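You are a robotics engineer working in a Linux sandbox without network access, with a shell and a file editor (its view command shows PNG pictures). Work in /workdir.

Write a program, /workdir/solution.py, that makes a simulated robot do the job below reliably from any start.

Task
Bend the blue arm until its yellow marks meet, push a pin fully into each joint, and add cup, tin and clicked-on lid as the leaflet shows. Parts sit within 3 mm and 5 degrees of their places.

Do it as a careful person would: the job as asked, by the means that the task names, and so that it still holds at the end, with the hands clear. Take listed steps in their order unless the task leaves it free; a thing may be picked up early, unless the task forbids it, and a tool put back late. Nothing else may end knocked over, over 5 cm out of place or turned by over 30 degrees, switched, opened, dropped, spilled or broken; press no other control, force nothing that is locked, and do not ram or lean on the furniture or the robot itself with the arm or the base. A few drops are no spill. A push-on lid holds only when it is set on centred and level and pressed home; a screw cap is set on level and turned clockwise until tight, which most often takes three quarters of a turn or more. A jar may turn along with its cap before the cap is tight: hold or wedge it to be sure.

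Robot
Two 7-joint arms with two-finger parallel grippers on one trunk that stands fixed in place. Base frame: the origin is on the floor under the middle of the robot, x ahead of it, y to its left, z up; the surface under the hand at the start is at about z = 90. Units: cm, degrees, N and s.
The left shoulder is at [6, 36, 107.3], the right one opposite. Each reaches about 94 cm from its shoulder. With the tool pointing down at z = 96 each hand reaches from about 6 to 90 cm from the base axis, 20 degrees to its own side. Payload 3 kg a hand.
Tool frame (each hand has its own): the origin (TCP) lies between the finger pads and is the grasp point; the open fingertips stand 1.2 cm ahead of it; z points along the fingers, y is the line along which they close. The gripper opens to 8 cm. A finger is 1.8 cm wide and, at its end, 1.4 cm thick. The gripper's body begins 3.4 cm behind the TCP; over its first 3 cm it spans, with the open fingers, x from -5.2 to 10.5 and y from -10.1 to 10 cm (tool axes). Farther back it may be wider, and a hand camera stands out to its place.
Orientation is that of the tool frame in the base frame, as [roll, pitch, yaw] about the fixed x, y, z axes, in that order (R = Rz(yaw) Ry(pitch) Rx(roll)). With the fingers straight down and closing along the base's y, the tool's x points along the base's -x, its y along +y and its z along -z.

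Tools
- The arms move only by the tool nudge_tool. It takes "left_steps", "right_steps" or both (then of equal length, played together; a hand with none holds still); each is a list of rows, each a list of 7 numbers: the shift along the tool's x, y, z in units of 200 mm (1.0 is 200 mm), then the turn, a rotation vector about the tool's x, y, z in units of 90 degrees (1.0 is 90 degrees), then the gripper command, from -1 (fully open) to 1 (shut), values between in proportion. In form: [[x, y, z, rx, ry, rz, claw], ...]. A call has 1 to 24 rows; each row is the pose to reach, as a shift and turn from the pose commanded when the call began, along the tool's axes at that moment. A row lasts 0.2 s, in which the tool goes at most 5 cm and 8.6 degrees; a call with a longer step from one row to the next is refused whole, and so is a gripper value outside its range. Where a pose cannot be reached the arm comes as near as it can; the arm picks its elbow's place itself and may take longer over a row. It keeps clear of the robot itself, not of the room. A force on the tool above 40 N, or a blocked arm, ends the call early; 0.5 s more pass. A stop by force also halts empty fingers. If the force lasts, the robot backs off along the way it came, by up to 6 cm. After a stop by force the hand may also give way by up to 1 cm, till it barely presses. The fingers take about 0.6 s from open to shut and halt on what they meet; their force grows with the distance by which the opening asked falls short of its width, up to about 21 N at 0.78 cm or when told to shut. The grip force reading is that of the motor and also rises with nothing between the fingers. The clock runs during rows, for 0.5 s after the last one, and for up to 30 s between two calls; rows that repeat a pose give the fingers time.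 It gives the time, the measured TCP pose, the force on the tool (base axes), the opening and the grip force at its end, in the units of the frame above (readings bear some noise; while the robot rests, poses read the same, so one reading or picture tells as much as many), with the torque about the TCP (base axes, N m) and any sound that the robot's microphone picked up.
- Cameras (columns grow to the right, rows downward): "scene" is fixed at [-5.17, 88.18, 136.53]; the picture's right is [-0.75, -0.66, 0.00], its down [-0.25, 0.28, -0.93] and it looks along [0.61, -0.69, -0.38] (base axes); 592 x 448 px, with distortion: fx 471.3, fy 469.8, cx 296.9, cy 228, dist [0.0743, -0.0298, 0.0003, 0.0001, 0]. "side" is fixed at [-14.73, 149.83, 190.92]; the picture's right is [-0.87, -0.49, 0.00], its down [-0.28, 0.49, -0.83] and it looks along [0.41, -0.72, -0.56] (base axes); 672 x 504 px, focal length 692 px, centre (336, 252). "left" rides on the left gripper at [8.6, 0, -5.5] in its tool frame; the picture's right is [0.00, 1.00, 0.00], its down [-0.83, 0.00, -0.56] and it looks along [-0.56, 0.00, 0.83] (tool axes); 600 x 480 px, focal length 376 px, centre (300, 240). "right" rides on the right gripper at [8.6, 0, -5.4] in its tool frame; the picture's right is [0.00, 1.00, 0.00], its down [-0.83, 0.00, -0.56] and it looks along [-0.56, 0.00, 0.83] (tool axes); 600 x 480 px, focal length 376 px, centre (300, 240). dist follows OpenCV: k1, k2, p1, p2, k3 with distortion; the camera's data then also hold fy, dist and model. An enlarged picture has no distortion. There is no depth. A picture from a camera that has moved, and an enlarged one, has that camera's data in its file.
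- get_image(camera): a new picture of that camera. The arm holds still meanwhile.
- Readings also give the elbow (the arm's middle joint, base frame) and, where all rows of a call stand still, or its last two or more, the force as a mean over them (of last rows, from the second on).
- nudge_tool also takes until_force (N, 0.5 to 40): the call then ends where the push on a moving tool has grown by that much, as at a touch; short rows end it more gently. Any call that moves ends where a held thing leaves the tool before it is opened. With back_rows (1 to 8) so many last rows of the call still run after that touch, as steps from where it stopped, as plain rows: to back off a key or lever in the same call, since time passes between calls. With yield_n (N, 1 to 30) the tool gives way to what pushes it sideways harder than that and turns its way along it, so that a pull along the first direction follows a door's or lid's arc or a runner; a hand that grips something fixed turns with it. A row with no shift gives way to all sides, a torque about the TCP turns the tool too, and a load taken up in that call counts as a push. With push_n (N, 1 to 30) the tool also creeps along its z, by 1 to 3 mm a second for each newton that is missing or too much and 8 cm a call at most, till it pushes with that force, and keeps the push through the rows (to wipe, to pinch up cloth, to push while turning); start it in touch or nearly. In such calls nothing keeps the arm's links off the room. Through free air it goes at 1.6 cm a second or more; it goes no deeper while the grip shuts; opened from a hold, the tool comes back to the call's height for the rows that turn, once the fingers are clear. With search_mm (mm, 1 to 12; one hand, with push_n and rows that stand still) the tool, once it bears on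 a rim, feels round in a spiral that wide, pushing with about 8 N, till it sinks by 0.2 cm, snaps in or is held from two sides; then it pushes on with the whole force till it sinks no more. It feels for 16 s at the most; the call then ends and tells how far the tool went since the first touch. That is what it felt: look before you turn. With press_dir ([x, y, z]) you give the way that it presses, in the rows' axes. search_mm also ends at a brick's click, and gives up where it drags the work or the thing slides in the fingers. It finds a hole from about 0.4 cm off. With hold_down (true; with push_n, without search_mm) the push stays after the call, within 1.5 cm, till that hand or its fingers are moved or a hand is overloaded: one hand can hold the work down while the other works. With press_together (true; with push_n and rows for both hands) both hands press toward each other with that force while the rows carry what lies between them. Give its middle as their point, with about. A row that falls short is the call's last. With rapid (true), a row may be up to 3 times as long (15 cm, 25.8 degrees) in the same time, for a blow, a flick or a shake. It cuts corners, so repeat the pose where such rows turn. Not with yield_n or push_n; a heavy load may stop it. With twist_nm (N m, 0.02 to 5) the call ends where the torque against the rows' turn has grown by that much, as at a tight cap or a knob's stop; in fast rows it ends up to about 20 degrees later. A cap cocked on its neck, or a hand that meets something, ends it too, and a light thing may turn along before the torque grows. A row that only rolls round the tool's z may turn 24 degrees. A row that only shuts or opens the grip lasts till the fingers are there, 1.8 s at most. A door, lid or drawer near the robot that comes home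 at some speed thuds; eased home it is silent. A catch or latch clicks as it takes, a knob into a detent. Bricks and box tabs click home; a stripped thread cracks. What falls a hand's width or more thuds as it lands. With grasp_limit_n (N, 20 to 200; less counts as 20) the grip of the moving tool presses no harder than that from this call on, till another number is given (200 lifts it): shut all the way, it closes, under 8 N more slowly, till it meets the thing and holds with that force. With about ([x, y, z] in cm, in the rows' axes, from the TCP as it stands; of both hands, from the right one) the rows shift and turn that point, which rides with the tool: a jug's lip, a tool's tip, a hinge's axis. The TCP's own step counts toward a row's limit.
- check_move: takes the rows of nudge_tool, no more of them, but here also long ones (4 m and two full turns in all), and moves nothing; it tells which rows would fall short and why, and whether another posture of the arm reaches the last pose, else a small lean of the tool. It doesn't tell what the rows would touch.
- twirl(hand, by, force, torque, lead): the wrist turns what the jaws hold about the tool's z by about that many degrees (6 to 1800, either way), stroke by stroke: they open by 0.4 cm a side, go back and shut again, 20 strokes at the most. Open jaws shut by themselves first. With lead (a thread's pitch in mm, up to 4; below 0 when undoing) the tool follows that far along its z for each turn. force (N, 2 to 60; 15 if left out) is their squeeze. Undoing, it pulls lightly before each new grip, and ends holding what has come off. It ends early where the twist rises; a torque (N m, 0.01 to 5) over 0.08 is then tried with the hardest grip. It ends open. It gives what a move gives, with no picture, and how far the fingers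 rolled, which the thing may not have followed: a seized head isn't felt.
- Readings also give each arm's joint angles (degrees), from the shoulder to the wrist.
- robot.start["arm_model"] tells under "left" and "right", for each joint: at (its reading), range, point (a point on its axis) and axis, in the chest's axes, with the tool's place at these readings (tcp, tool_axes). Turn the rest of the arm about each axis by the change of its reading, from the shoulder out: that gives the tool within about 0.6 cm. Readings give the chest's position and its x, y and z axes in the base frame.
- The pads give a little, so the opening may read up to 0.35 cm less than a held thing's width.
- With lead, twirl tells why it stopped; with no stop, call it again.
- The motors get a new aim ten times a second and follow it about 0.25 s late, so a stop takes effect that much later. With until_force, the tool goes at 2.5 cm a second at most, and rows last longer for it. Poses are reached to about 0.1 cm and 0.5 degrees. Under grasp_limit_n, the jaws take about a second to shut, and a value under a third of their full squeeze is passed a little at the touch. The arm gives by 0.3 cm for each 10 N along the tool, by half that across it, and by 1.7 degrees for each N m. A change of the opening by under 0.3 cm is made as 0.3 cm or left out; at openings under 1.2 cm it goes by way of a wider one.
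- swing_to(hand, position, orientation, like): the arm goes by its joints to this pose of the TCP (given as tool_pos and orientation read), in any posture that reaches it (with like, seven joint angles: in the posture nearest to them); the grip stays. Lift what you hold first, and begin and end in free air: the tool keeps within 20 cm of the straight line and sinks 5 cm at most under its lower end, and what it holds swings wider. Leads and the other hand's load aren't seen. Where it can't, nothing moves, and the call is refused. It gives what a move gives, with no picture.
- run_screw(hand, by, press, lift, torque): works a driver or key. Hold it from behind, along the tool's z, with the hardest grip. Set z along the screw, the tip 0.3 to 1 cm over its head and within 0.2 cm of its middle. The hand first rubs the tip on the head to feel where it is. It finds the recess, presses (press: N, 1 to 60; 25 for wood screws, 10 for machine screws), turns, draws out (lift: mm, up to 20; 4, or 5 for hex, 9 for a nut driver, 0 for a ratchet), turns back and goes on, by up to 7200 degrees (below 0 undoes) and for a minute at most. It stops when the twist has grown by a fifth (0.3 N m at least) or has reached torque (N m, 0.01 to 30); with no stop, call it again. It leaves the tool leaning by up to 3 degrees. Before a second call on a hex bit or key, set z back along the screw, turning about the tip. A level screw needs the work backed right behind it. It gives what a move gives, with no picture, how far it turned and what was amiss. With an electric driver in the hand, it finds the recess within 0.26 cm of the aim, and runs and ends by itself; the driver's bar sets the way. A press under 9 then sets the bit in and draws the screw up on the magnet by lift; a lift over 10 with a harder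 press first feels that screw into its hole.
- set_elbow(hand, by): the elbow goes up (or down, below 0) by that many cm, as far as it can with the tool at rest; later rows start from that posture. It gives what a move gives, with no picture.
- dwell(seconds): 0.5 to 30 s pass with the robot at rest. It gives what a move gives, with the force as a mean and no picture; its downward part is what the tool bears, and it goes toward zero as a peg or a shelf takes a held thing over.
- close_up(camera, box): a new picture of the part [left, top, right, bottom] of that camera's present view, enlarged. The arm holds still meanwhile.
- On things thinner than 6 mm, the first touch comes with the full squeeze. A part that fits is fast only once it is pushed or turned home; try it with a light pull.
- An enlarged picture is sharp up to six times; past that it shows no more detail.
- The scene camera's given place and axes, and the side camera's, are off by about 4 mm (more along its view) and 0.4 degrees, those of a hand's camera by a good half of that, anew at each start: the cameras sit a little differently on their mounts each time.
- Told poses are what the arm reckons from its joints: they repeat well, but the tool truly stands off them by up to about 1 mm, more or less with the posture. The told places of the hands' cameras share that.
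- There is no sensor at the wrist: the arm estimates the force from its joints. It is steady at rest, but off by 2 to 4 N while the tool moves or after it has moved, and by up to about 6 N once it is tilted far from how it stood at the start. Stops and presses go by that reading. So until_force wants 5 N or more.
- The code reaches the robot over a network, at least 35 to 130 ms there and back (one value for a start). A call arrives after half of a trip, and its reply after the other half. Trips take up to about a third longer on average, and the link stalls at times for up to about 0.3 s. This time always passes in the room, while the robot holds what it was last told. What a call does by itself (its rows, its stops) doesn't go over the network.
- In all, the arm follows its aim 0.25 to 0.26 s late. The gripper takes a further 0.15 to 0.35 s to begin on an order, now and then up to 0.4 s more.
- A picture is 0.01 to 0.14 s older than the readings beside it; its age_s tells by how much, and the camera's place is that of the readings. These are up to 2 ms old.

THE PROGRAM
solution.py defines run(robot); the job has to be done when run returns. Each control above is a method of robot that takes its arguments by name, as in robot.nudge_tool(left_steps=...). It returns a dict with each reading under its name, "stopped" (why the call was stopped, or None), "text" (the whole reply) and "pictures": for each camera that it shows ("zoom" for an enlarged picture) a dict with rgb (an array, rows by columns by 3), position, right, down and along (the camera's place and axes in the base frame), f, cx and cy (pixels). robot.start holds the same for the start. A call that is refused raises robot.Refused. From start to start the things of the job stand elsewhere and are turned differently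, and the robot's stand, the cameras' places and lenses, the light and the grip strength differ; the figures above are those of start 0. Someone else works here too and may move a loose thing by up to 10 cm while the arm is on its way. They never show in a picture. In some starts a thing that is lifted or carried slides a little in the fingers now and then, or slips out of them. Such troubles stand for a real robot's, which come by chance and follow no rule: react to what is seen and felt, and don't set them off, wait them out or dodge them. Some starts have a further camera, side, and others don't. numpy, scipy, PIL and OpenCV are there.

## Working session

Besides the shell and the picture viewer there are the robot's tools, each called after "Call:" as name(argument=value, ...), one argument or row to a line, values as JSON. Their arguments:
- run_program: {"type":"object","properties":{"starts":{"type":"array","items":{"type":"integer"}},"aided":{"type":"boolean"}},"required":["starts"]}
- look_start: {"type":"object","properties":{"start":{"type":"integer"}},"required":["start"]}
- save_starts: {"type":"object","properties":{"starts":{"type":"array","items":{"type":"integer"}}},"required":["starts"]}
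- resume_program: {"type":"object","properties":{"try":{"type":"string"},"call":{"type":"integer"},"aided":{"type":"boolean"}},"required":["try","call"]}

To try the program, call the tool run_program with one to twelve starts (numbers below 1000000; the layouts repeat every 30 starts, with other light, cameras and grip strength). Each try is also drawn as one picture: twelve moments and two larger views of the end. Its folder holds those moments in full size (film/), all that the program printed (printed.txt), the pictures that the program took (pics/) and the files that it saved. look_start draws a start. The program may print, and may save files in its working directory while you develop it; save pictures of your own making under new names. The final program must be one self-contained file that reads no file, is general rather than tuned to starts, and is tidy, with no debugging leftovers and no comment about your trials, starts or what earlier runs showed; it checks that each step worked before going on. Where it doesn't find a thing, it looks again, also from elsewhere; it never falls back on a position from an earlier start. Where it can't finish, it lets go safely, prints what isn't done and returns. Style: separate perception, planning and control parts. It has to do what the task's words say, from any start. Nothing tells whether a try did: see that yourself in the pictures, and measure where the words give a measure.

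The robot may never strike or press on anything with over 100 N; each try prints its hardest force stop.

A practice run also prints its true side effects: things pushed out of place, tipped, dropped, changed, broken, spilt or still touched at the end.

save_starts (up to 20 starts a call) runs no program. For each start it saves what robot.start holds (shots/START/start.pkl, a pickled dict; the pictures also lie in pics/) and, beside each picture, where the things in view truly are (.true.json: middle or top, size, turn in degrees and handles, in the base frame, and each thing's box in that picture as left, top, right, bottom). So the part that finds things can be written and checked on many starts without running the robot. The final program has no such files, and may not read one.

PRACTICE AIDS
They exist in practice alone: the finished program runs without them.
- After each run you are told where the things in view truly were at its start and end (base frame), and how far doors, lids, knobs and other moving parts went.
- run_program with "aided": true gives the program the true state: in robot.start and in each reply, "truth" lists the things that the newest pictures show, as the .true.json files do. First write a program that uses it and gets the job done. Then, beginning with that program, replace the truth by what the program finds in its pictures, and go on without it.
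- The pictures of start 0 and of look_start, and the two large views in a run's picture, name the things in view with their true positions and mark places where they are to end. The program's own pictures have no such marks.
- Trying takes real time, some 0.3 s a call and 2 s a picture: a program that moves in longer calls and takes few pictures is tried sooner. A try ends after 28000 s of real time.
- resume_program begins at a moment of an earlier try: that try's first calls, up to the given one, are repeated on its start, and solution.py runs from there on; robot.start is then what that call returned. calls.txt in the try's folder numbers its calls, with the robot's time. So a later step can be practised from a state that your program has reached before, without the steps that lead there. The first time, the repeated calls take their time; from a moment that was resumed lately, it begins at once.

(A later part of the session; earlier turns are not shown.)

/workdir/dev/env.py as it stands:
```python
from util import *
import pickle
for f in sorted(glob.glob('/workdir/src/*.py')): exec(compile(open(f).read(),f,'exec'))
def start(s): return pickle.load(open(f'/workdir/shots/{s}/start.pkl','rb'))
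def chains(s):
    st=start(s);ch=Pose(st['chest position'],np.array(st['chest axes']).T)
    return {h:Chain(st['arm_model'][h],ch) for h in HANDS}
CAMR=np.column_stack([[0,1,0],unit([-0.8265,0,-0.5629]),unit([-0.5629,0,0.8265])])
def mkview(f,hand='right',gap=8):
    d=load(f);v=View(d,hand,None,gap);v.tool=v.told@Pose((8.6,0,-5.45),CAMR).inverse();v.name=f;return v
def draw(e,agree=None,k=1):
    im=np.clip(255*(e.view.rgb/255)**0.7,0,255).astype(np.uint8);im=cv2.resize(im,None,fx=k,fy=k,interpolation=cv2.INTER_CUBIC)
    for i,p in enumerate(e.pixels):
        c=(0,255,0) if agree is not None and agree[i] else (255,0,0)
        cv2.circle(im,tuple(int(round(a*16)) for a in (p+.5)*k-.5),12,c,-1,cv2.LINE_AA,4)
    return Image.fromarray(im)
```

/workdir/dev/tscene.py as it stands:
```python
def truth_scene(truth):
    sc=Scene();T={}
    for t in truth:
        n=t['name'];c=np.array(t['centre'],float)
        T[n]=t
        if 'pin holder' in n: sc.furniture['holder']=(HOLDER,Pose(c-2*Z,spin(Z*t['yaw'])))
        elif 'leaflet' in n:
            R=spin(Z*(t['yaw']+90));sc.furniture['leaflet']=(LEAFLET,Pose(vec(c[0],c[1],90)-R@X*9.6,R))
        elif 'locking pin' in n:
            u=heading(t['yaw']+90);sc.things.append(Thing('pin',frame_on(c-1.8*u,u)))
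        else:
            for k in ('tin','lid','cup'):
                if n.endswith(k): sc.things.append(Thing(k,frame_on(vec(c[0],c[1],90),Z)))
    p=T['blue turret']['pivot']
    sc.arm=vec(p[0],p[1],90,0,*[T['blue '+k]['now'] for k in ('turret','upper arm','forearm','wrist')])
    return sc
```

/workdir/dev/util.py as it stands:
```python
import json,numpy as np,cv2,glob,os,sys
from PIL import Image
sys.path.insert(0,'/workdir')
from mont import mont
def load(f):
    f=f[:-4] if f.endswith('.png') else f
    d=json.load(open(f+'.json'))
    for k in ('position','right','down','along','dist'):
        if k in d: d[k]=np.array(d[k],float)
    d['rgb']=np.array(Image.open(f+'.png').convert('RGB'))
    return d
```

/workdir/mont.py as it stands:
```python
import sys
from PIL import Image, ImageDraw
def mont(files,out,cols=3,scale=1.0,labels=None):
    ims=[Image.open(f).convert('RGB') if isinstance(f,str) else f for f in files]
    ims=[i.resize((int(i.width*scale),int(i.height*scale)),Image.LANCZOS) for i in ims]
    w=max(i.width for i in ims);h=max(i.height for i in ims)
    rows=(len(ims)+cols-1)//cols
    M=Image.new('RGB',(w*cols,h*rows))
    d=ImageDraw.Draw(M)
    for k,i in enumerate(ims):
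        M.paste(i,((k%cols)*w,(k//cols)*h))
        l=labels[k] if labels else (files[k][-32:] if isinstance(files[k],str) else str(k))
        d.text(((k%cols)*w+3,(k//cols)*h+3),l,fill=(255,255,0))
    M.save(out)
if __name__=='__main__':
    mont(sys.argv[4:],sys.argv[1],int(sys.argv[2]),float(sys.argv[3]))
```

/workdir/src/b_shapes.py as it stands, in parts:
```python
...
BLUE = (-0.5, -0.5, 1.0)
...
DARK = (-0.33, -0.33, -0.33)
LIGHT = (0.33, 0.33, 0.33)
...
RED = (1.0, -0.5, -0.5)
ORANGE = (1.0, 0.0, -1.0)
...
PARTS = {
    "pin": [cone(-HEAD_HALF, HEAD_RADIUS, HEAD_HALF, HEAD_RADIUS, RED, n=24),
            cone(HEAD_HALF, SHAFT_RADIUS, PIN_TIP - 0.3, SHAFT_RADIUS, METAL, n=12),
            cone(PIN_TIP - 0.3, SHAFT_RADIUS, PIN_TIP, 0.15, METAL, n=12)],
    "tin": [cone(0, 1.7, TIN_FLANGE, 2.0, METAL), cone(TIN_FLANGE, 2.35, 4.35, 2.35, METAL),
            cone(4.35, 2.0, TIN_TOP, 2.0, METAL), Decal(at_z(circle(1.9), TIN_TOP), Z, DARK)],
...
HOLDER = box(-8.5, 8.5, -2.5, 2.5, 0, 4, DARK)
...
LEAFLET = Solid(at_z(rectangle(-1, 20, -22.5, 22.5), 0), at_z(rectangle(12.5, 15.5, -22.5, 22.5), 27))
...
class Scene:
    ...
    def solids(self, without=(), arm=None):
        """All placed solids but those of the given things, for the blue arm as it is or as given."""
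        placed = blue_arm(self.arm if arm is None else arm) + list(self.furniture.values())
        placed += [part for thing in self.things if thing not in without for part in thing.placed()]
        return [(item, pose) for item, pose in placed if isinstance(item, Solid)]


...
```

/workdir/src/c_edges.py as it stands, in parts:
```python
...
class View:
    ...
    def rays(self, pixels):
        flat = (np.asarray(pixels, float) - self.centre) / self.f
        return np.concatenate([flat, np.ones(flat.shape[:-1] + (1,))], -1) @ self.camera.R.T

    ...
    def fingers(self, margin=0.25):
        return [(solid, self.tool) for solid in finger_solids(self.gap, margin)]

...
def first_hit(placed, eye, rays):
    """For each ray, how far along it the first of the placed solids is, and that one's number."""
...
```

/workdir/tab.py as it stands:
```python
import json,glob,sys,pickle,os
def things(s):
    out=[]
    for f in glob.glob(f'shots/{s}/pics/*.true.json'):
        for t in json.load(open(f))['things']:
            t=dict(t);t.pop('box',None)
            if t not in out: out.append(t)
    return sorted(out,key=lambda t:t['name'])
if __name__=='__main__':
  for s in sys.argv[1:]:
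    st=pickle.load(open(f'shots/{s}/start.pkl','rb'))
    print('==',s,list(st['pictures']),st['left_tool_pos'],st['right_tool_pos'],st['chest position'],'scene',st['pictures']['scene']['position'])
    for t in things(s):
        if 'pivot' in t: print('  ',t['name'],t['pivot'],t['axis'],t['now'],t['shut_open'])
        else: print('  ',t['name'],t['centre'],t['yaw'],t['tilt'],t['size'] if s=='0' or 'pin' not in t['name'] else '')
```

Call:
run_program(
  starts=[1,2,3,4,5,6,7,8,9,10,11],
)

```text
start 1: the program ran to its end; ended at 18 s after 12 calls; force stops 0; side effects: none; picture: runs/012_start1/film.png
truly, at the start (base frame, cm): red locking pin middle [49.3, 34.1, 90.8], turned -120.0 degrees; red locking pin middle [66.8, 23.2, 90.8], turned 108.0 degrees; red locking pin middle [45.9, 44.4, 90.8], turned 107.0 degrees; red locking pin middle [57.0, 49.9, 90.8], turned -131.0 degrees; small shaker tin middle [50.2, -27.0, 93.5], turned 150.0 degrees; small orange cup middle [58.2, -44.5, 92.6], turned -43.0 degrees; small shaker lid middle [62.9, -25.0, 91.7], turned 82.0 degrees; blue forearm middle [74.1, -7.6, 108.7], turned to -60.0 degrees (shut -90.0, open 15.0); blue wrist middle [75.9, -15.6, 105.1], turned to 45.0 degrees (shut -45.0, open 75.0); blue upper arm middle [65.6, 2.4, 105.8], turned to 30.0 degrees (shut -30.0, open 45.0); pin holder middle [60.0, 31.0, 92.0], turned -90.0 degrees; blue turret middle [64.0, 8.8, 96.9], turned to 30.0 degrees (shut -45.0, open 60.0); leaflet middle [87.7, 25.7, 103.3], turned -83.0 degrees
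truly, at the end (base frame, cm): red locking pin middle [49.3, 34.1, 90.8], turned -120.0 degrees; red locking pin middle [66.8, 23.2, 90.8], turned 108.0 degrees; red locking pin middle [45.9, 44.4, 90.8], turned 107.0 degrees; red locking pin middle [57.0, 49.9, 90.8], turned -131.0 degrees; small shaker tin middle [50.2, -27.0, 93.5], turned 150.0 degrees; small orange cup middle [58.2, -44.5, 92.6], turned -43.0 degrees; small shaker lid middle [62.9, -25.0, 91.7], turned 82.0 degrees
truly, parts that move: blue forearm turns from -90 (shut) to 15 (open) degrees: -60 at the start, -60 to -60 on the way, -60 at the end; blue wrist turns from -45 (shut) to 75 (open) degrees: 45 at the start, 45 to 45 on the way, 45 at the end; blue upper arm turns from -30 (shut) to 45 (open) degrees: 30 at the start, 30 to 30 on the way, 30 at the end; blue turret turns from -45 (shut) to 60 (open) degrees: 30 at the start, 30 to 30 on the way, 30 at the end
right 0.4 [  5. -28. -10. 109.  -2. 111.  -6.] 7.2
right 0.4 [ 15. -14.  11.  97.  15. 101.  23.] 9.9
left 0.5 [ -2. -13.  25.  93.   3. 104.  27.] 15.0
left 0.4 [-11. -23.  -4. 105.   5. 110. -19.] 17.4

start 2: the program ran to its end; ended at 16 s after 12 calls; force stops 0; side effects: none; picture: runs/012_start2/film.png
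truly, at the start (base frame, cm): red locking pin middle [41.7, 10.8, 90.8], turned -165.0 degrees; red locking pin middle [47.3, 9.1, 90.8], turned 32.0 degrees; red locking pin middle [53.8, 41.0, 90.8], turned -165.0 degrees; red locking pin middle [47.2, 24.2, 90.8], turned 177.0 degrees; small shaker tin middle [48.8, -21.2, 93.5], turned -57.0 degrees; small orange cup middle [48.2, -40.0, 92.6], turned 114.0 degrees; small shaker lid middle [57.6, -23.0, 91.7], turned 14.0 degrees; blue forearm middle [74.1, -7.6, 108.7], turned to -60.0 degrees (shut -90.0, open 15.0); blue wrist middle [75.9, -15.6, 105.1], turned to 45.0 degrees (shut -45.0, open 75.0); pin holder middle [60.0, 31.0, 92.0], turned -90.0 degrees; blue upper arm middle [65.6, 2.4, 105.8], turned to 30.0 degrees (shut -30.0, open 45.0); blue turret middle [64.0, 8.8, 96.9], turned to 30.0 degrees (shut -45.0, open 60.0); leaflet middle [93.6, 32.3, 103.3], turned -85.0 degrees
truly, at the end (base frame, cm): red locking pin middle [41.7, 10.8, 90.8], turned -165.0 degrees; red locking pin middle [47.3, 9.1, 90.8], turned 32.0 degrees; red locking pin middle [53.8, 41.0, 90.8], turned -165.0 degrees; red locking pin middle [47.2, 24.2, 90.8], turned 177.0 degrees; small shaker tin middle [48.8, -21.2, 93.5], turned -57.0 degrees; small orange cup middle [48.2, -40.0, 92.6], turned 114.0 degrees; small shaker lid middle [57.6, -23.0, 91.7], turned 14.0 degrees
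truly, parts that move: blue forearm turns from -90 (shut) to 15 (open) degrees: -60 at the start, -60 to -60 on the way, -60 at the end; blue wrist turns from -45 (shut) to 75 (open) degrees: 45 at the start, 45 to 45 on the way, 45 at the end; blue upper arm turns from -30 (shut) to 45 (open) degrees: 30 at the start, 30 to 30 on the way, 30 at the end; blue turret turns from -45 (shut) to 60 (open) degrees: 30 at the start, 30 to 30 on the way, 30 at the end
right 0.4 [  2. -28.  -8. 109.  -1. 111.  -7.] 6.9
right 0.4 [ 13. -14.  13.  97.  16. 101.  23.] 8.6
left 0.5 [ -2. -13.  26.  93.   3. 104.  27.] 13.2
left 0.4 [-12. -23.  -4. 104.   5. 110. -19.] 15.9

start 3: the program ran to its end; ended at 17 s after 12 calls; force stops 0; side effects: none; picture: runs/012_start3/film.png
truly, at the start (base frame, cm): red locking pin middle [73.7, 28.6, 90.8], turned -174.0 degrees; red locking pin middle [48.6, 18.3, 90.8], turned 79.0 degrees; red locking pin middle [44.2, 9.8, 90.8], turned 156.0 degrees; red locking pin middle [46.1, -17.1, 90.8], turned -25.0 degrees; small shaker tin middle [69.4, -26.6, 93.5], turned 73.0 degrees; small orange cup middle [56.7, -36.3, 92.6], turned 1.0 degrees; small shaker lid middle [48.2, -37.7, 91.7], turned 13.0 degrees; blue wrist middle [75.9, -20.6, 105.1], turned to 45.0 degrees (shut -45.0, open 75.0); blue forearm middle [74.1, -12.6, 108.7], turned to -60.0 degrees (shut -90.0, open 15.0); blue upper arm middle [65.6, -2.6, 105.8], turned to 30.0 degrees (shut -30.0, open 45.0); blue turret middle [64.0, 3.8, 96.9], turned to 30.0 degrees (shut -45.0, open 60.0); pin holder middle [60.0, 26.0, 92.0], turned -90.0 degrees; leaflet middle [91.4, 30.7, 103.3], turned -88.0 degrees
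truly, at the end (base frame, cm): red locking pin middle [73.7, 28.6, 90.8], turned -174.0 degrees; red locking pin middle [48.6, 18.3, 90.8], turned 79.0 degrees; red locking pin middle [44.2, 9.8, 90.8], turned 156.0 degrees; red locking pin middle [46.1, -17.1, 90.8], turned -25.0 degrees; small shaker tin middle [69.4, -26.6, 93.5], turned 73.0 degrees; small orange cup middle [56.7, -36.3, 92.6], turned 1.0 degrees; small shaker lid middle [48.2, -37.7, 91.7], turned 13.0 degrees
truly, parts that move: blue wrist turns from -45 (shut) to 75 (open) degrees: 45 at the start, 45 to 45 on the way, 45 at the end; blue forearm turns from -90 (shut) to 15 (open) degrees: -60 at the start, -60 to -60 on the way, -60 at the end; blue upper arm turns from -30 (shut) to 45 (open) degrees: 30 at the start, 30 to 30 on the way, 30 at the end; blue turret turns from -45 (shut) to 60 (open) degrees: 30 at the start, 30 to 30 on the way, 30 at the end
right 0.3 [ -2. -28.  -6. 109.  -0. 110.  -9.] 7.3
right 0.4 [ 10. -14.  16.  97.  16. 102.  22.] 9.3
left 0.5 [  6. -12.  19.  93.   1. 104.  28.] 13.9
left 0.4 [ -4. -23.  -9. 105.   3. 110. -17.] 17.1

start 4: the program ran to its end; ended at 15 s after 12 calls; force stops 0; side effects: none; picture: runs/012_start4/film.png
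truly, at the start (base frame, cm): red locking pin middle [53.0, 46.7, 90.8], turned -70.0 degrees; red locking pin middle [71.1, 37.4, 90.8], turned -102.0 degrees; red locking pin middle [40.1, 28.4, 90.8], turned 35.0 degrees; red locking pin middle [74.1, 42.9, 90.8], turned 89.0 degrees; small shaker tin middle [71.7, -8.7, 93.5], turned -16.0 degrees; small orange cup middle [55.1, -15.0, 92.6], turned 131.0 degrees; small shaker lid middle [69.9, -26.5, 91.7], turned 125.0 degrees; blue upper arm middle [65.6, 17.4, 105.8], turned to 30.0 degrees (shut -30.0, open 45.0); blue wrist middle [75.9, -0.6, 105.1], turned to 45.0 degrees (shut -45.0, open 75.0); blue forearm middle [74.1, 7.4, 108.7], turned to -60.0 degrees (shut -90.0, open 15.0); blue turret middle [64.0, 23.8, 96.9], turned to 30.0 degrees (shut -45.0, open 60.0); pin holder middle [60.0, 46.0, 92.0], turned -90.0 degrees
truly, at the end (base frame, cm): red locking pin middle [53.0, 46.7, 90.8], turned -70.0 degrees; red locking pin middle [71.1, 37.4, 90.8], turned -102.0 degrees; red locking pin middle [40.1, 28.4, 90.8], turned 35.0 degrees; red locking pin middle [74.1, 42.9, 90.8], turned 89.0 degrees; small shaker tin middle [71.7, -8.7, 93.5], turned -16.0 degrees; small orange cup middle [55.1, -15.0, 92.6], turned 131.0 degrees; small shaker lid middle [69.9, -26.5, 91.7], turned 125.0 degrees; pin holder middle [60.0, 46.0, 92.0], turned -90.0 degrees; blue upper arm middle [65.6, 17.4, 105.8], turned to 30.0 degrees (shut -30.0, open 45.0)
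truly, parts that move: blue upper arm turns from -30 (shut) to 45 (open) degrees: 30 at the start, 30 to 30 on the way, 30 at the end; blue wrist turns from -45 (shut) to 75 (open) degrees: 45 at the start, 45 to 45 on the way, 45 at the end; blue forearm turns from -90 (shut) to 15 (open) degrees: -60 at the start, -60 to -60 on the way, -60 at the end; blue turret turns from -45 (shut) to 60 (open) degrees: 30 at the start, 30 to 30 on the way, 30 at the end
right 0.4 [  3. -28.  -9. 109.  -2. 111.  -7.] 6.8
right 0.4 [ 14. -13.  12.  97.  15. 101.  23.] 8.5
left 0.5 [ -2. -13.  26.  93.   2. 104.  27.] 12.7
left 0.4 [-12. -23.  -4. 105.   5. 110. -19.] 15.0

start 5: the program ran to its end; ended at 17 s after 12 calls; force stops 0; side effects: none; picture: runs/012_start5/film.png
truly, at the start (base frame, cm): red locking pin middle [71.1, 10.8, 90.8], turned 107.0 degrees; red locking pin middle [52.4, 7.6, 91.1], turned 163.0 degrees; red locking pin middle [42.3, -4.2, 90.8], turned 35.0 degrees; red locking pin middle [70.2, 20.0, 90.8], turned 55.0 degrees; small shaker tin middle [65.9, -29.9, 93.5], turned 95.0 degrees; small orange cup middle [56.6, -40.3, 92.6], turned -55.0 degrees; small shaker lid middle [65.9, -38.6, 91.7], turned 166.0 degrees; blue upper arm middle [60.6, -7.6, 105.8], turned to 30.0 degrees (shut -30.0, open 45.0); blue wrist middle [70.9, -25.6, 105.1], turned to 45.0 degrees (shut -45.0, open 75.0); blue turret middle [59.0, -1.2, 96.9], turned to 30.0 degrees (shut -45.0, open 60.0); blue forearm middle [69.1, -17.6, 108.7], turned to -60.0 degrees (shut -90.0, open 15.0); pin holder middle [55.0, 21.0, 92.0], turned -90.0 degrees; leaflet middle [88.0, 14.3, 103.3], turned -84.0 degrees
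truly, at the end (base frame, cm): red locking pin middle [71.1, 10.8, 90.8], turned 107.0 degrees; red locking pin middle [52.4, 7.6, 91.1], turned 163.0 degrees; red locking pin middle [42.3, -4.2, 90.8], turned 35.0 degrees; red locking pin middle [70.2, 20.0, 90.8], turned 55.0 degrees; small shaker tin middle [65.9, -29.9, 93.5], turned 95.0 degrees; small orange cup middle [56.6, -40.3, 92.6], turned -55.0 degrees; small shaker lid middle [65.9, -38.6, 91.7], turned 166.0 degrees
truly, parts that move: blue upper arm turns from -30 (shut) to 45 (open) degrees: 30 at the start, 30 to 30 on the way, 30 at the end; blue wrist turns from -45 (shut) to 75 (open) degrees: 45 at the start, 45 to 45 on the way, 45 at the end; blue turret turns from -45 (shut) to 60 (open) degrees: 30 at the start, 30 to 30 on the way, 30 at the end; blue forearm turns from -90 (shut) to 15 (open) degrees: -60 at the start, -60 to -60 on the way, -60 at the end
right 0.3 [ -6. -28.  -3. 109.   1. 111. -10.] 6.9
right 0.4 [  6. -14.  18.  97.  17. 102.  21.] 8.7
left 0.5 [ 18. -11.   9.  93.  -1. 104.  30.] 14.0
left 0.4 [  6. -24. -16. 105.   1. 110. -14.] 16.7

start 6: the program ran to its end; ended at 15 s after 12 calls; force stops 0; side effects: none; picture: runs/012_start6/film.png
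truly, at the start (base frame, cm): red locking pin middle [44.0, 1.0, 90.8], turned -57.0 degrees; red locking pin middle [37.7, 16.7, 90.8], turned 137.0 degrees; red locking pin middle [73.6, -0.4, 90.8], turned 167.0 degrees; red locking pin middle [46.2, -10.3, 90.8], turned 42.0 degrees; small shaker tin middle [67.6, -49.0, 93.5], turned 66.0 degrees; small orange cup middle [50.4, -33.0, 92.6], turned -144.0 degrees; small shaker lid middle [71.6, -36.9, 91.7], turned -157.0 degrees; blue upper arm middle [65.6, -7.6, 105.8], turned to 30.0 degrees (shut -30.0, open 45.0); blue turret middle [64.0, -1.2, 96.9], turned to 30.0 degrees (shut -45.0, open 60.0); pin holder middle [60.0, 21.0, 92.0], turned -90.0 degrees; blue forearm middle [74.1, -17.6, 108.7], turned to -60.0 degrees (shut -90.0, open 15.0); blue wrist middle [75.9, -25.6, 105.1], turned to 45.0 degrees (shut -45.0, open 75.0); leaflet middle [90.1, 20.7, 103.3], turned -82.0 degrees
truly, at the end (base frame, cm): red locking pin middle [44.0, 1.0, 90.8], turned -57.0 degrees; red locking pin middle [37.7, 16.7, 90.8], turned 137.0 degrees; red locking pin middle [73.6, -0.4, 90.8], turned 167.0 degrees; red locking pin middle [46.2, -10.3, 90.8], turned 42.0 degrees; small shaker tin middle [67.6, -49.0, 93.5], turned 66.0 degrees; small orange cup middle [50.4, -33.0, 92.6], turned -144.0 degrees; small shaker lid middle [71.6, -36.9, 91.7], turned -157.0 degrees
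truly, parts that move: blue upper arm turns from -30 (shut) to 45 (open) degrees: 30 at the start, 30 to 30 on the way, 30 at the end; blue turret turns from -45 (shut) to 60 (open) degrees: 30 at the start, 30 to 30 on the way, 30 at the end; blue forearm turns from -90 (shut) to 15 (open) degrees: -60 at the start, -60 to -60 on the way, -60 at the end; blue wrist turns from -45 (shut) to 75 (open) degrees: 45 at the start, 45 to 45 on the way, 45 at the end
right 0.3 [  3. -28.  -9. 109.  -2. 111.  -7.] 6.4
right 0.4 [ 14. -14.  12.  97.  15. 101.  22.] 8.2
left 0.5 [ 15. -12.  12.  93.  -1. 104.  30.] 12.9
left 0.4 [  4. -24. -15. 105.   1. 110. -14.] 15.1

start 7: the program ran to its end; ended at 16 s after 12 calls; force stops 0; side effects: none; picture: runs/012_start7/film.png
truly, at the start (base frame, cm): red locking pin middle [46.7, 6.1, 90.8], turned -21.0 degrees; red locking pin middle [61.9, 16.4, 90.8], turned 80.0 degrees; red locking pin middle [60.4, 40.9, 90.8], turned 69.0 degrees; red locking pin middle [41.7, 31.5, 90.8], turned -53.0 degrees; small shaker tin middle [60.2, -25.8, 93.5], turned -130.0 degrees; small orange cup middle [66.8, -41.0, 92.6], turned -48.0 degrees; small shaker lid middle [70.8, -31.9, 91.7], turned -55.0 degrees; blue upper arm middle [65.6, -2.6, 105.8], turned to 30.0 degrees (shut -30.0, open 45.0); blue forearm middle [74.1, -12.6, 108.7], turned to -60.0 degrees (shut -90.0, open 15.0); blue turret middle [64.0, 3.8, 96.9], turned to 30.0 degrees (shut -45.0, open 60.0); blue wrist middle [75.9, -20.6, 105.1], turned to 45.0 degrees (shut -45.0, open 75.0); pin holder middle [62.0, 26.0, 92.0], turned -81.0 degrees; leaflet middle [83.1, 28.0, 103.3], turned -81.0 degrees
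truly, at the end (base frame, cm): red locking pin middle [46.7, 6.1, 90.8], turned -21.0 degrees; red locking pin middle [61.9, 16.4, 90.8], turned 80.0 degrees; red locking pin middle [60.4, 40.9, 90.8], turned 69.0 degrees; red locking pin middle [41.7, 31.5, 90.8], turned -53.0 degrees; small shaker tin middle [60.2, -25.8, 93.5], turned -130.0 degrees; small orange cup middle [66.8, -41.0, 92.6], turned -48.0 degrees; small shaker lid middle [70.8, -31.9, 91.7], turned -55.0 degrees
truly, parts that move: blue upper arm turns from -30 (shut) to 45 (open) degrees: 30 at the start, 30 to 30 on the way, 30 at the end; blue forearm turns from -90 (shut) to 15 (open) degrees: -60 at the start, -60 to -60 on the way, -60 at the end; blue turret turns from -45 (shut) to 60 (open) degrees: 30 at the start, 30 to 30 on the way, 30 at the end; blue wrist turns from -45 (shut) to 75 (open) degrees: 45 at the start, 45 to 45 on the way, 45 at the end
right 0.3 [  1. -28.  -8. 109.  -1. 110.  -8.] 6.5
right 0.4 [ 12. -14.  13.  97.  16. 101.  22.] 8.5
left 0.5 [  6. -12.  19.  93.   1. 104.  28.] 12.6
left 0.4 [ -4. -23.  -9. 105.   3. 110. -17.] 15.4

start 8: the program ran to its end; ended at 15 s after 12 calls; force stops 0; side effects: none; picture: runs/012_start8/film.png
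truly, at the start (base frame, cm): red locking pin middle [57.4, 56.0, 90.8], turned 39.0 degrees; red locking pin middle [65.0, 35.5, 90.8], turned 18.0 degrees; red locking pin middle [37.1, 18.2, 90.8], turned 9.0 degrees; red locking pin middle [41.6, 8.1, 90.8], turned 134.0 degrees; small shaker tin middle [67.7, -25.5, 93.5], turned -3.0 degrees; small orange cup middle [59.5, -19.4, 92.6], turned 24.0 degrees; small shaker lid middle [51.4, -27.7, 91.7], turned 131.0 degrees; blue forearm middle [69.1, -2.6, 108.7], turned to -60.0 degrees (shut -90.0, open 15.0); blue wrist middle [70.9, -10.6, 105.1], turned to 45.0 degrees (shut -45.0, open 75.0); blue upper arm middle [60.6, 7.4, 105.8], turned to 30.0 degrees (shut -30.0, open 45.0); blue turret middle [59.0, 13.8, 96.9], turned to 30.0 degrees (shut -45.0, open 60.0); pin holder middle [55.0, 36.0, 92.0], turned -90.0 degrees; leaflet middle [80.6, 42.7, 103.3], turned -90.0 degrees
truly, at the end (base frame, cm): red locking pin middle [57.4, 56.0, 90.8], turned 39.0 degrees; red locking pin middle [65.0, 35.5, 90.8], turned 18.0 degrees; red locking pin middle [37.1, 18.2, 90.8], turned 9.0 degrees; red locking pin middle [41.6, 8.1, 90.8], turned 134.0 degrees; small shaker tin middle [67.7, -25.5, 93.5], turned -3.0 degrees; small orange cup middle [59.5, -19.4, 92.6], turned 24.0 degrees; small shaker lid middle [51.4, -27.7, 91.7], turned 131.0 degrees; pin holder middle [55.0, 36.0, 92.0], turned -90.0 degrees
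truly, parts that move: blue forearm turns from -90 (shut) to 15 (open) degrees: -60 at the start, -60 to -60 on the way, -60 at the end; blue wrist turns from -45 (shut) to 75 (open) degrees: 45 at the start, 45 to 45 on the way, 45 at the end; blue upper arm turns from -30 (shut) to 45 (open) degrees: 30 at the start, 30 to 30 on the way, 30 at the end; blue turret turns from -45 (shut) to 60 (open) degrees: 30 at the start, 30 to 30 on the way, 30 at the end
right 0.4 [  6. -28. -11. 109.  -2. 111.  -6.] 7.0
right 0.4 [ 17. -13.  10.  97.  15. 101.  23.] 8.8
left 0.5 [  0. -12.  24.  93.   2. 104.  27.] 13.0
left 0.4 [-10. -23.  -5. 105.   4. 110. -18.] 15.1

start 9: the program ran to its end; ended at 16 s after 12 calls; force stops 0; side effects: none; picture: runs/012_start9/film.png
truly, at the start (base frame, cm): red locking pin middle [61.9, 36.4, 90.8], turned 135.0 degrees; red locking pin middle [44.7, 48.5, 90.8], turned -35.0 degrees; red locking pin middle [39.0, 18.8, 90.8], turned -130.0 degrees; red locking pin middle [44.3, 39.4, 90.8], turned -139.0 degrees; small shaker tin middle [66.3, -14.1, 93.5], turned -150.0 degrees; small orange cup middle [47.0, -9.0, 92.6], turned -42.0 degrees; small shaker lid middle [46.2, -24.3, 91.7], turned -90.0 degrees; blue upper arm middle [60.6, 12.4, 105.8], turned to 30.0 degrees (shut -30.0, open 45.0); blue wrist middle [70.9, -5.6, 105.1], turned to 45.0 degrees (shut -45.0, open 75.0); blue turret middle [59.0, 18.8, 96.9], turned to 30.0 degrees (shut -45.0, open 60.0); blue forearm middle [69.1, 2.4, 108.7], turned to -60.0 degrees (shut -90.0, open 15.0); pin holder middle [55.0, 41.0, 92.0], turned -90.0 degrees; leaflet middle [79.4, 45.4, 103.3], turned -89.0 degrees
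truly, at the end (base frame, cm): red locking pin middle [61.9, 36.4, 90.8], turned 135.0 degrees; red locking pin middle [44.7, 48.5, 90.8], turned -35.0 degrees; red locking pin middle [39.0, 18.8, 90.8], turned -130.0 degrees; red locking pin middle [44.3, 39.4, 90.8], turned -139.0 degrees; small shaker tin middle [66.3, -14.1, 93.5], turned -150.0 degrees; small orange cup middle [47.0, -9.0, 92.6], turned -42.0 degrees; small shaker lid middle [46.2, -24.3, 91.7], turned -90.0 degrees; pin holder middle [55.0, 41.0, 92.0], turned -90.0 degrees
truly, parts that move: blue upper arm turns from -30 (shut) to 45 (open) degrees: 30 at the start, 30 to 30 on the way, 30 at the end; blue wrist turns from -45 (shut) to 75 (open) degrees: 45 at the start, 45 to 45 on the way, 45 at the end; blue turret turns from -45 (shut) to 60 (open) degrees: 30 at the start, 30 to 30 on the way, 30 at the end; blue forearm turns from -90 (shut) to 15 (open) degrees: -60 at the start, -60 to -60 on the way, -60 at the end
right 0.4 [ -0. -28.  -7. 109.  -1. 110.  -8.] 7.0
right 0.4 [ 11. -14.  15.  97.  16. 101.  22.] 9.0
left 0.5 [ -2. -13.  26.  93.   2. 104.  27.] 13.4
left 0.4 [-11. -23.  -4. 105.   5. 110. -19.] 15.6

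start 10: the program ran to its end; ended at 17 s after 12 calls; force stops 0; side effects: none; picture: runs/012_start10/film.png
truly, at the start (base frame, cm): red locking pin middle [48.9, 18.9, 90.8], turned 46.0 degrees; red locking pin middle [62.3, 15.9, 90.8], turned 77.0 degrees; red locking pin middle [61.6, 35.8, 90.8], turned 92.0 degrees; red locking pin middle [40.8, 10.1, 90.8], turned -11.0 degrees; small shaker tin middle [63.7, -33.7, 93.5], turned -109.0 degrees; small orange cup middle [55.5, -57.6, 92.6], turned -172.0 degrees; small shaker lid middle [33.7, -34.0, 91.7], turned 23.0 degrees; leaflet middle [84.6, 19.9, 103.3], turned -76.0 degrees; blue forearm middle [69.1, -17.6, 108.7], turned to -60.0 degrees (shut -90.0, open 15.0); blue upper arm middle [60.6, -7.6, 105.8], turned to 30.0 degrees (shut -30.0, open 45.0); blue wrist middle [70.9, -25.6, 105.1], turned to 45.0 degrees (shut -45.0, open 75.0); blue turret middle [59.0, -1.2, 96.9], turned to 30.0 degrees (shut -45.0, open 60.0); pin holder middle [55.0, 21.0, 92.0], turned -90.0 degrees
truly, at the end (base frame, cm): red locking pin middle [48.9, 18.9, 90.8], turned 46.0 degrees; red locking pin middle [62.3, 15.9, 90.8], turned 77.0 degrees; red locking pin middle [61.6, 35.8, 90.8], turned 92.0 degrees; red locking pin middle [40.8, 10.1, 90.8], turned -11.0 degrees; small shaker tin middle [63.7, -33.7, 93.5], turned -109.0 degrees; small orange cup middle [55.5, -57.6, 92.6], turned -172.0 degrees; small shaker lid middle [33.7, -34.0, 91.7], turned 23.0 degrees
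truly, parts that move: blue forearm turns from -90 (shut) to 15 (open) degrees: -60 at the start, -60 to -60 on the way, -60 at the end; blue upper arm turns from -30 (shut) to 45 (open) degrees: 30 at the start, 30 to 30 on the way, 30 at the end; blue wrist turns from -45 (shut) to 75 (open) degrees: 45 at the start, 45 to 45 on the way, 45 at the end; blue turret turns from -45 (shut) to 60 (open) degrees: 30 at the start, 30 to 30 on the way, 30 at the end
right 0.3 [  1. -28.  -8. 109.  -1. 110.  -8.] 7.5
right 0.4 [ 12. -14.  14.  97.  16. 101.  22.] 10.0
left 0.5 [  0. -12.  24.  93.   2. 104.  28.] 14.6
left 0.4 [ -9. -23.  -5. 105.   4. 110. -18.] 17.4

start 11: the program ran to its end; ended at 16 s after 12 calls; force stops 0; side effects: none; picture: runs/012_start11/film.png
truly, at the start (base frame, cm): red locking pin middle [35.2, 19.7, 90.8], turned 131.0 degrees; red locking pin middle [46.2, 26.1, 90.8], turned -39.0 degrees; red locking pin middle [61.2, 33.0, 90.8], turned -153.0 degrees; red locking pin middle [53.7, 40.5, 90.8], turned 44.0 degrees; small shaker tin middle [62.4, -40.0, 93.5], turned -97.0 degrees; small orange cup middle [56.0, -25.0, 92.6], turned -54.0 degrees; small shaker lid middle [38.3, -37.5, 91.7], turned 68.0 degrees; blue upper arm middle [60.6, -2.6, 105.8], turned to 30.0 degrees (shut -30.0, open 45.0); blue wrist middle [70.9, -20.6, 105.1], turned to 45.0 degrees (shut -45.0, open 75.0); blue forearm middle [69.1, -12.6, 108.7], turned to -60.0 degrees (shut -90.0, open 15.0); blue turret middle [59.0, 3.8, 96.9], turned to 30.0 degrees (shut -45.0, open 60.0); pin holder middle [55.0, 26.0, 92.0], turned -90.0 degrees; leaflet middle [87.3, 20.1, 103.3], turned -86.0 degrees
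truly, at the end (base frame, cm): red locking pin middle [35.2, 19.7, 90.8], turned 131.0 degrees; red locking pin middle [46.2, 26.1, 90.8], turned -39.0 degrees; red locking pin middle [61.2, 33.0, 90.8], turned -153.0 degrees; red locking pin middle [53.7, 40.5, 90.8], turned 44.0 degrees; small shaker tin middle [62.4, -40.0, 93.5], turned -97.0 degrees; small orange cup middle [56.0, -25.0, 92.6], turned -54.0 degrees; small shaker lid middle [38.3, -37.5, 91.7], turned 68.0 degrees
truly, parts that move: blue upper arm turns from -30 (shut) to 45 (open) degrees: 30 at the start, 30 to 30 on the way, 30 at the end; blue wrist turns from -45 (shut) to 75 (open) degrees: 45 at the start, 45 to 45 on the way, 45 at the end; blue forearm turns from -90 (shut) to 15 (open) degrees: -60 at the start, -60 to -60 on the way, -60 at the end; blue turret turns from -45 (shut) to 60 (open) degrees: 30 at the start, 30 to 30 on the way, 30 at the end
right 0.3 [  1. -28.  -8. 109.  -1. 111.  -8.] 6.8
right 0.4 [ 12. -14.  14.  97.  16. 102.  22.] 8.5
left 0.5 [  4. -12.  21.  93.   2. 104.  28.] 13.6
left 0.4 [ -6. -23.  -8. 105.   3. 110. -17.] 15.6
```

```bash
cd /workdir; ls runs/012_start5/pics; python3 mont.py /tmp/m.png 4 0.7 $(for s in 011_start0 012_start5 012_start6; do ls runs/$s/pics/0*[1-9]_{right,left}.png runs/$s/pics/010*.png 2>/dev/null | sort; done)
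```

```text
000_left.json
000_left.png
000_right.json
000_right.png
000_scene.json
000_scene.png
000_side.json
000_side.png
006_right.json
006_right.png
008_right.json
008_right.png
012_left.json
012_left.png
015_left.json
015_left.png
```

View /tmp/m.png

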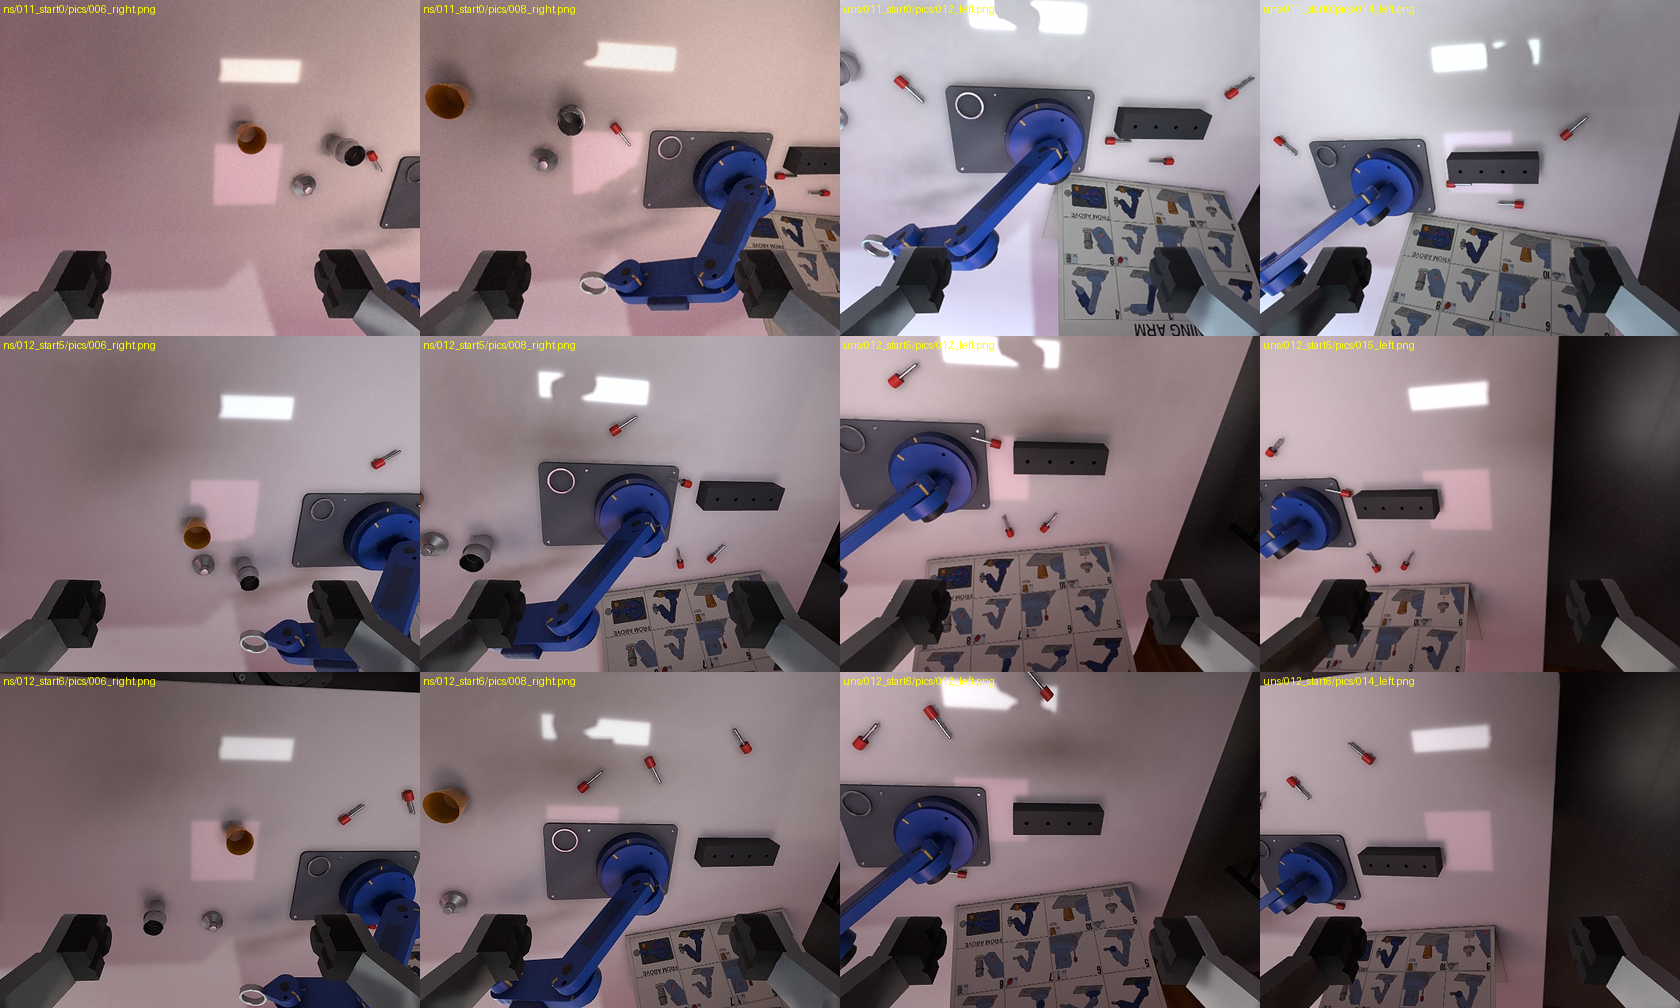

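```bash
cd /workdir/dev; cat > data.py <<'EOF'
from env import *
import time
os.chdir('/workdir')
from tab import things
exec(open('/workdir/dev/tscene.py').read())
def survey(s):
    d=f'/workdir/runs/{"011" if s==0 else "012"}_start{s}/pics'
    return [mkview(f,'left' if 'left' in f else 'right') for f in sorted(glob.glob(d+'/*.png')) if '000_' not in f]
EOF
cat > c1.py <<'EOF'
from data import *
import collections
S=collections.defaultdict(list)
for s in range(12):
    sc=truth_scene(things(str(s)))
    for v in survey(s):
        placed=v.fingers(0.3)+sc.solids()
        px=np.stack(np.meshgrid(np.arange(0,600,2),np.arange(0,480,2)),-1)
        dep,own=first_hit(placed,v.camera.p,v.rays(px.reshape(-1,2)));own=np.where(np.isinf(dep),-1,own).reshape(240,300)
        lab=np.full(own.shape,'',object)
        for i,(it,_) in enumerate(placed):
            n='holder' if it is HOLDER else 'leaflet' if it is LEAFLET else {BLUE:'blue',RED:'red',ORANGE:'orange',DARK:'plate'}.get(it.tint) or ('tin' if it in PARTS['tin'] else 'lid' if it in PARTS['lid'] else None)
            if n: lab[own==i]=n
        lab[own==-1]='table'
        L=np.log(v.rgb[::2,::2]+8);med=np.median(L.reshape(-1,3),0)
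        for n in set(lab.ravel())-{''}:
            m=cv2.erode((lab==n).astype(np.uint8),np.ones((3,3)))>0
            if m.sum()>5:
                l=L[m];S[n].append([np.median(l@np.array(t)) for t in (BLUE,RED,(0,1,-1),(1,-1,0),LIGHT)]+[np.median(l@np.array(LIGHT))-med.mean()])
for n,a in S.items():
    a=np.array(a);print(n.ljust(8),len(a),' | '.join(f'{k} {np.percentile(a[:,i],[0,10,50,90,100]).round(2)}' for i,k in enumerate(['blue','red','g-b','r-g','lum','rel'])))
EOF
python3 c1.py
```

```text
lid      25 blue [-0.12 -0.11 -0.05 -0.    0.07] | red [-0.01  0.07  0.11  0.19  0.21] | g-b [-0.09 -0.05 -0.02  0.01  0.02] | r-g [0.03 0.09 0.11 0.19 0.2 ] | lum [4.09 4.27 4.46 4.58 4.84] | rel [-0.81 -0.65 -0.51 -0.37 -0.34]
blue     47 blue [0.59 0.65 0.73 0.83 0.88] | red [-0.68 -0.63 -0.5  -0.4  -0.34] | g-b [-0.72 -0.7  -0.64 -0.59 -0.55] | r-g [-0.33 -0.28 -0.19 -0.11 -0.04] | lum [3.47 3.76 3.96 4.23 4.42] | rel [-1.59 -1.14 -0.97 -0.68 -0.59]
tin      27 blue [-0.12 -0.1  -0.05  0.01  0.05] | red [-0.    0.06  0.14  0.2   0.24] | g-b [-0.08 -0.07 -0.02  0.    0.01] | r-g [0.03 0.1  0.16 0.19 0.24] | lum [3.8  4.11 4.4  4.66 4.89] | rel [-1.17 -0.94 -0.56 -0.42 -0.31]
orange   26 blue [-1.93 -1.78 -1.51 -0.73 -0.33] | red [0.43 0.74 1.3  1.45 1.48] | g-b [0.15 0.48 1.13 1.43 1.58] | r-g [0.35 0.48 0.59 0.68 0.72] | lum [3.34 3.42 3.58 4.34 4.52] | rel [-1.61 -1.49 -1.41 -0.7  -0.61]
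table    48 blue [-0.14 -0.11 -0.06 -0.02  0.04] | red [-0.01  0.07  0.13  0.2   0.24] | g-b [-0.06 -0.04 -0.01  0.03  0.05] | r-g [0.01 0.08 0.13 0.19 0.23] | lum [4.71 4.8  4.97 5.13 5.31] | rel [-0.03 -0.    0.04  0.12  0.14]
red      40 blue [-0.82 -0.71 -0.64 -0.57 -0.51] | red [1.03 1.08 1.2  1.31 1.37] | g-b [-0.02  0.01  0.05  0.1   0.17] | r-g [1.01 1.06 1.18 1.27 1.31] | lum [3.89 4.03 4.18 4.31 4.47] | rel [-0.98 -0.93 -0.77 -0.56 -0.48]
plate    48 blue [-0.03 -0.01  0.06  0.12  0.16] | red [-0.1  -0.04  0.02  0.1   0.15] | g-b [-0.14 -0.14 -0.1  -0.05 -0.04] | r-g [-0.03  0.03  0.08  0.13  0.17] | lum [4.1  4.16 4.32 4.47 4.65] | rel [-0.72 -0.68 -0.62 -0.48 -0.44]
holder   36 blue [-0.09 -0.07 -0.01  0.05  0.1 ] | red [-0.06  0.02  0.08  0.14  0.19] | g-b [-0.1  -0.09 -0.05  0.    0.02] | r-g [-0.02  0.05  0.1   0.15  0.19] | lum [3.65 3.73 3.89 4.11 4.31] | rel [-1.23 -1.19 -1.06 -0.76 -0.7 ]
leaflet  40 blue [-0.18 -0.15 -0.09 -0.04  0.01] | red [0.01 0.1  0.15 0.2  0.25] | g-b [-0.11 -0.01  0.02  0.06  0.08] | r-g [0.01 0.1  0.13 0.17 0.21] | lum [4.27 4.44 4.65 4.84 5.08] | rel [-0.53 -0.35 -0.25 -0.12 -0.  ]
```

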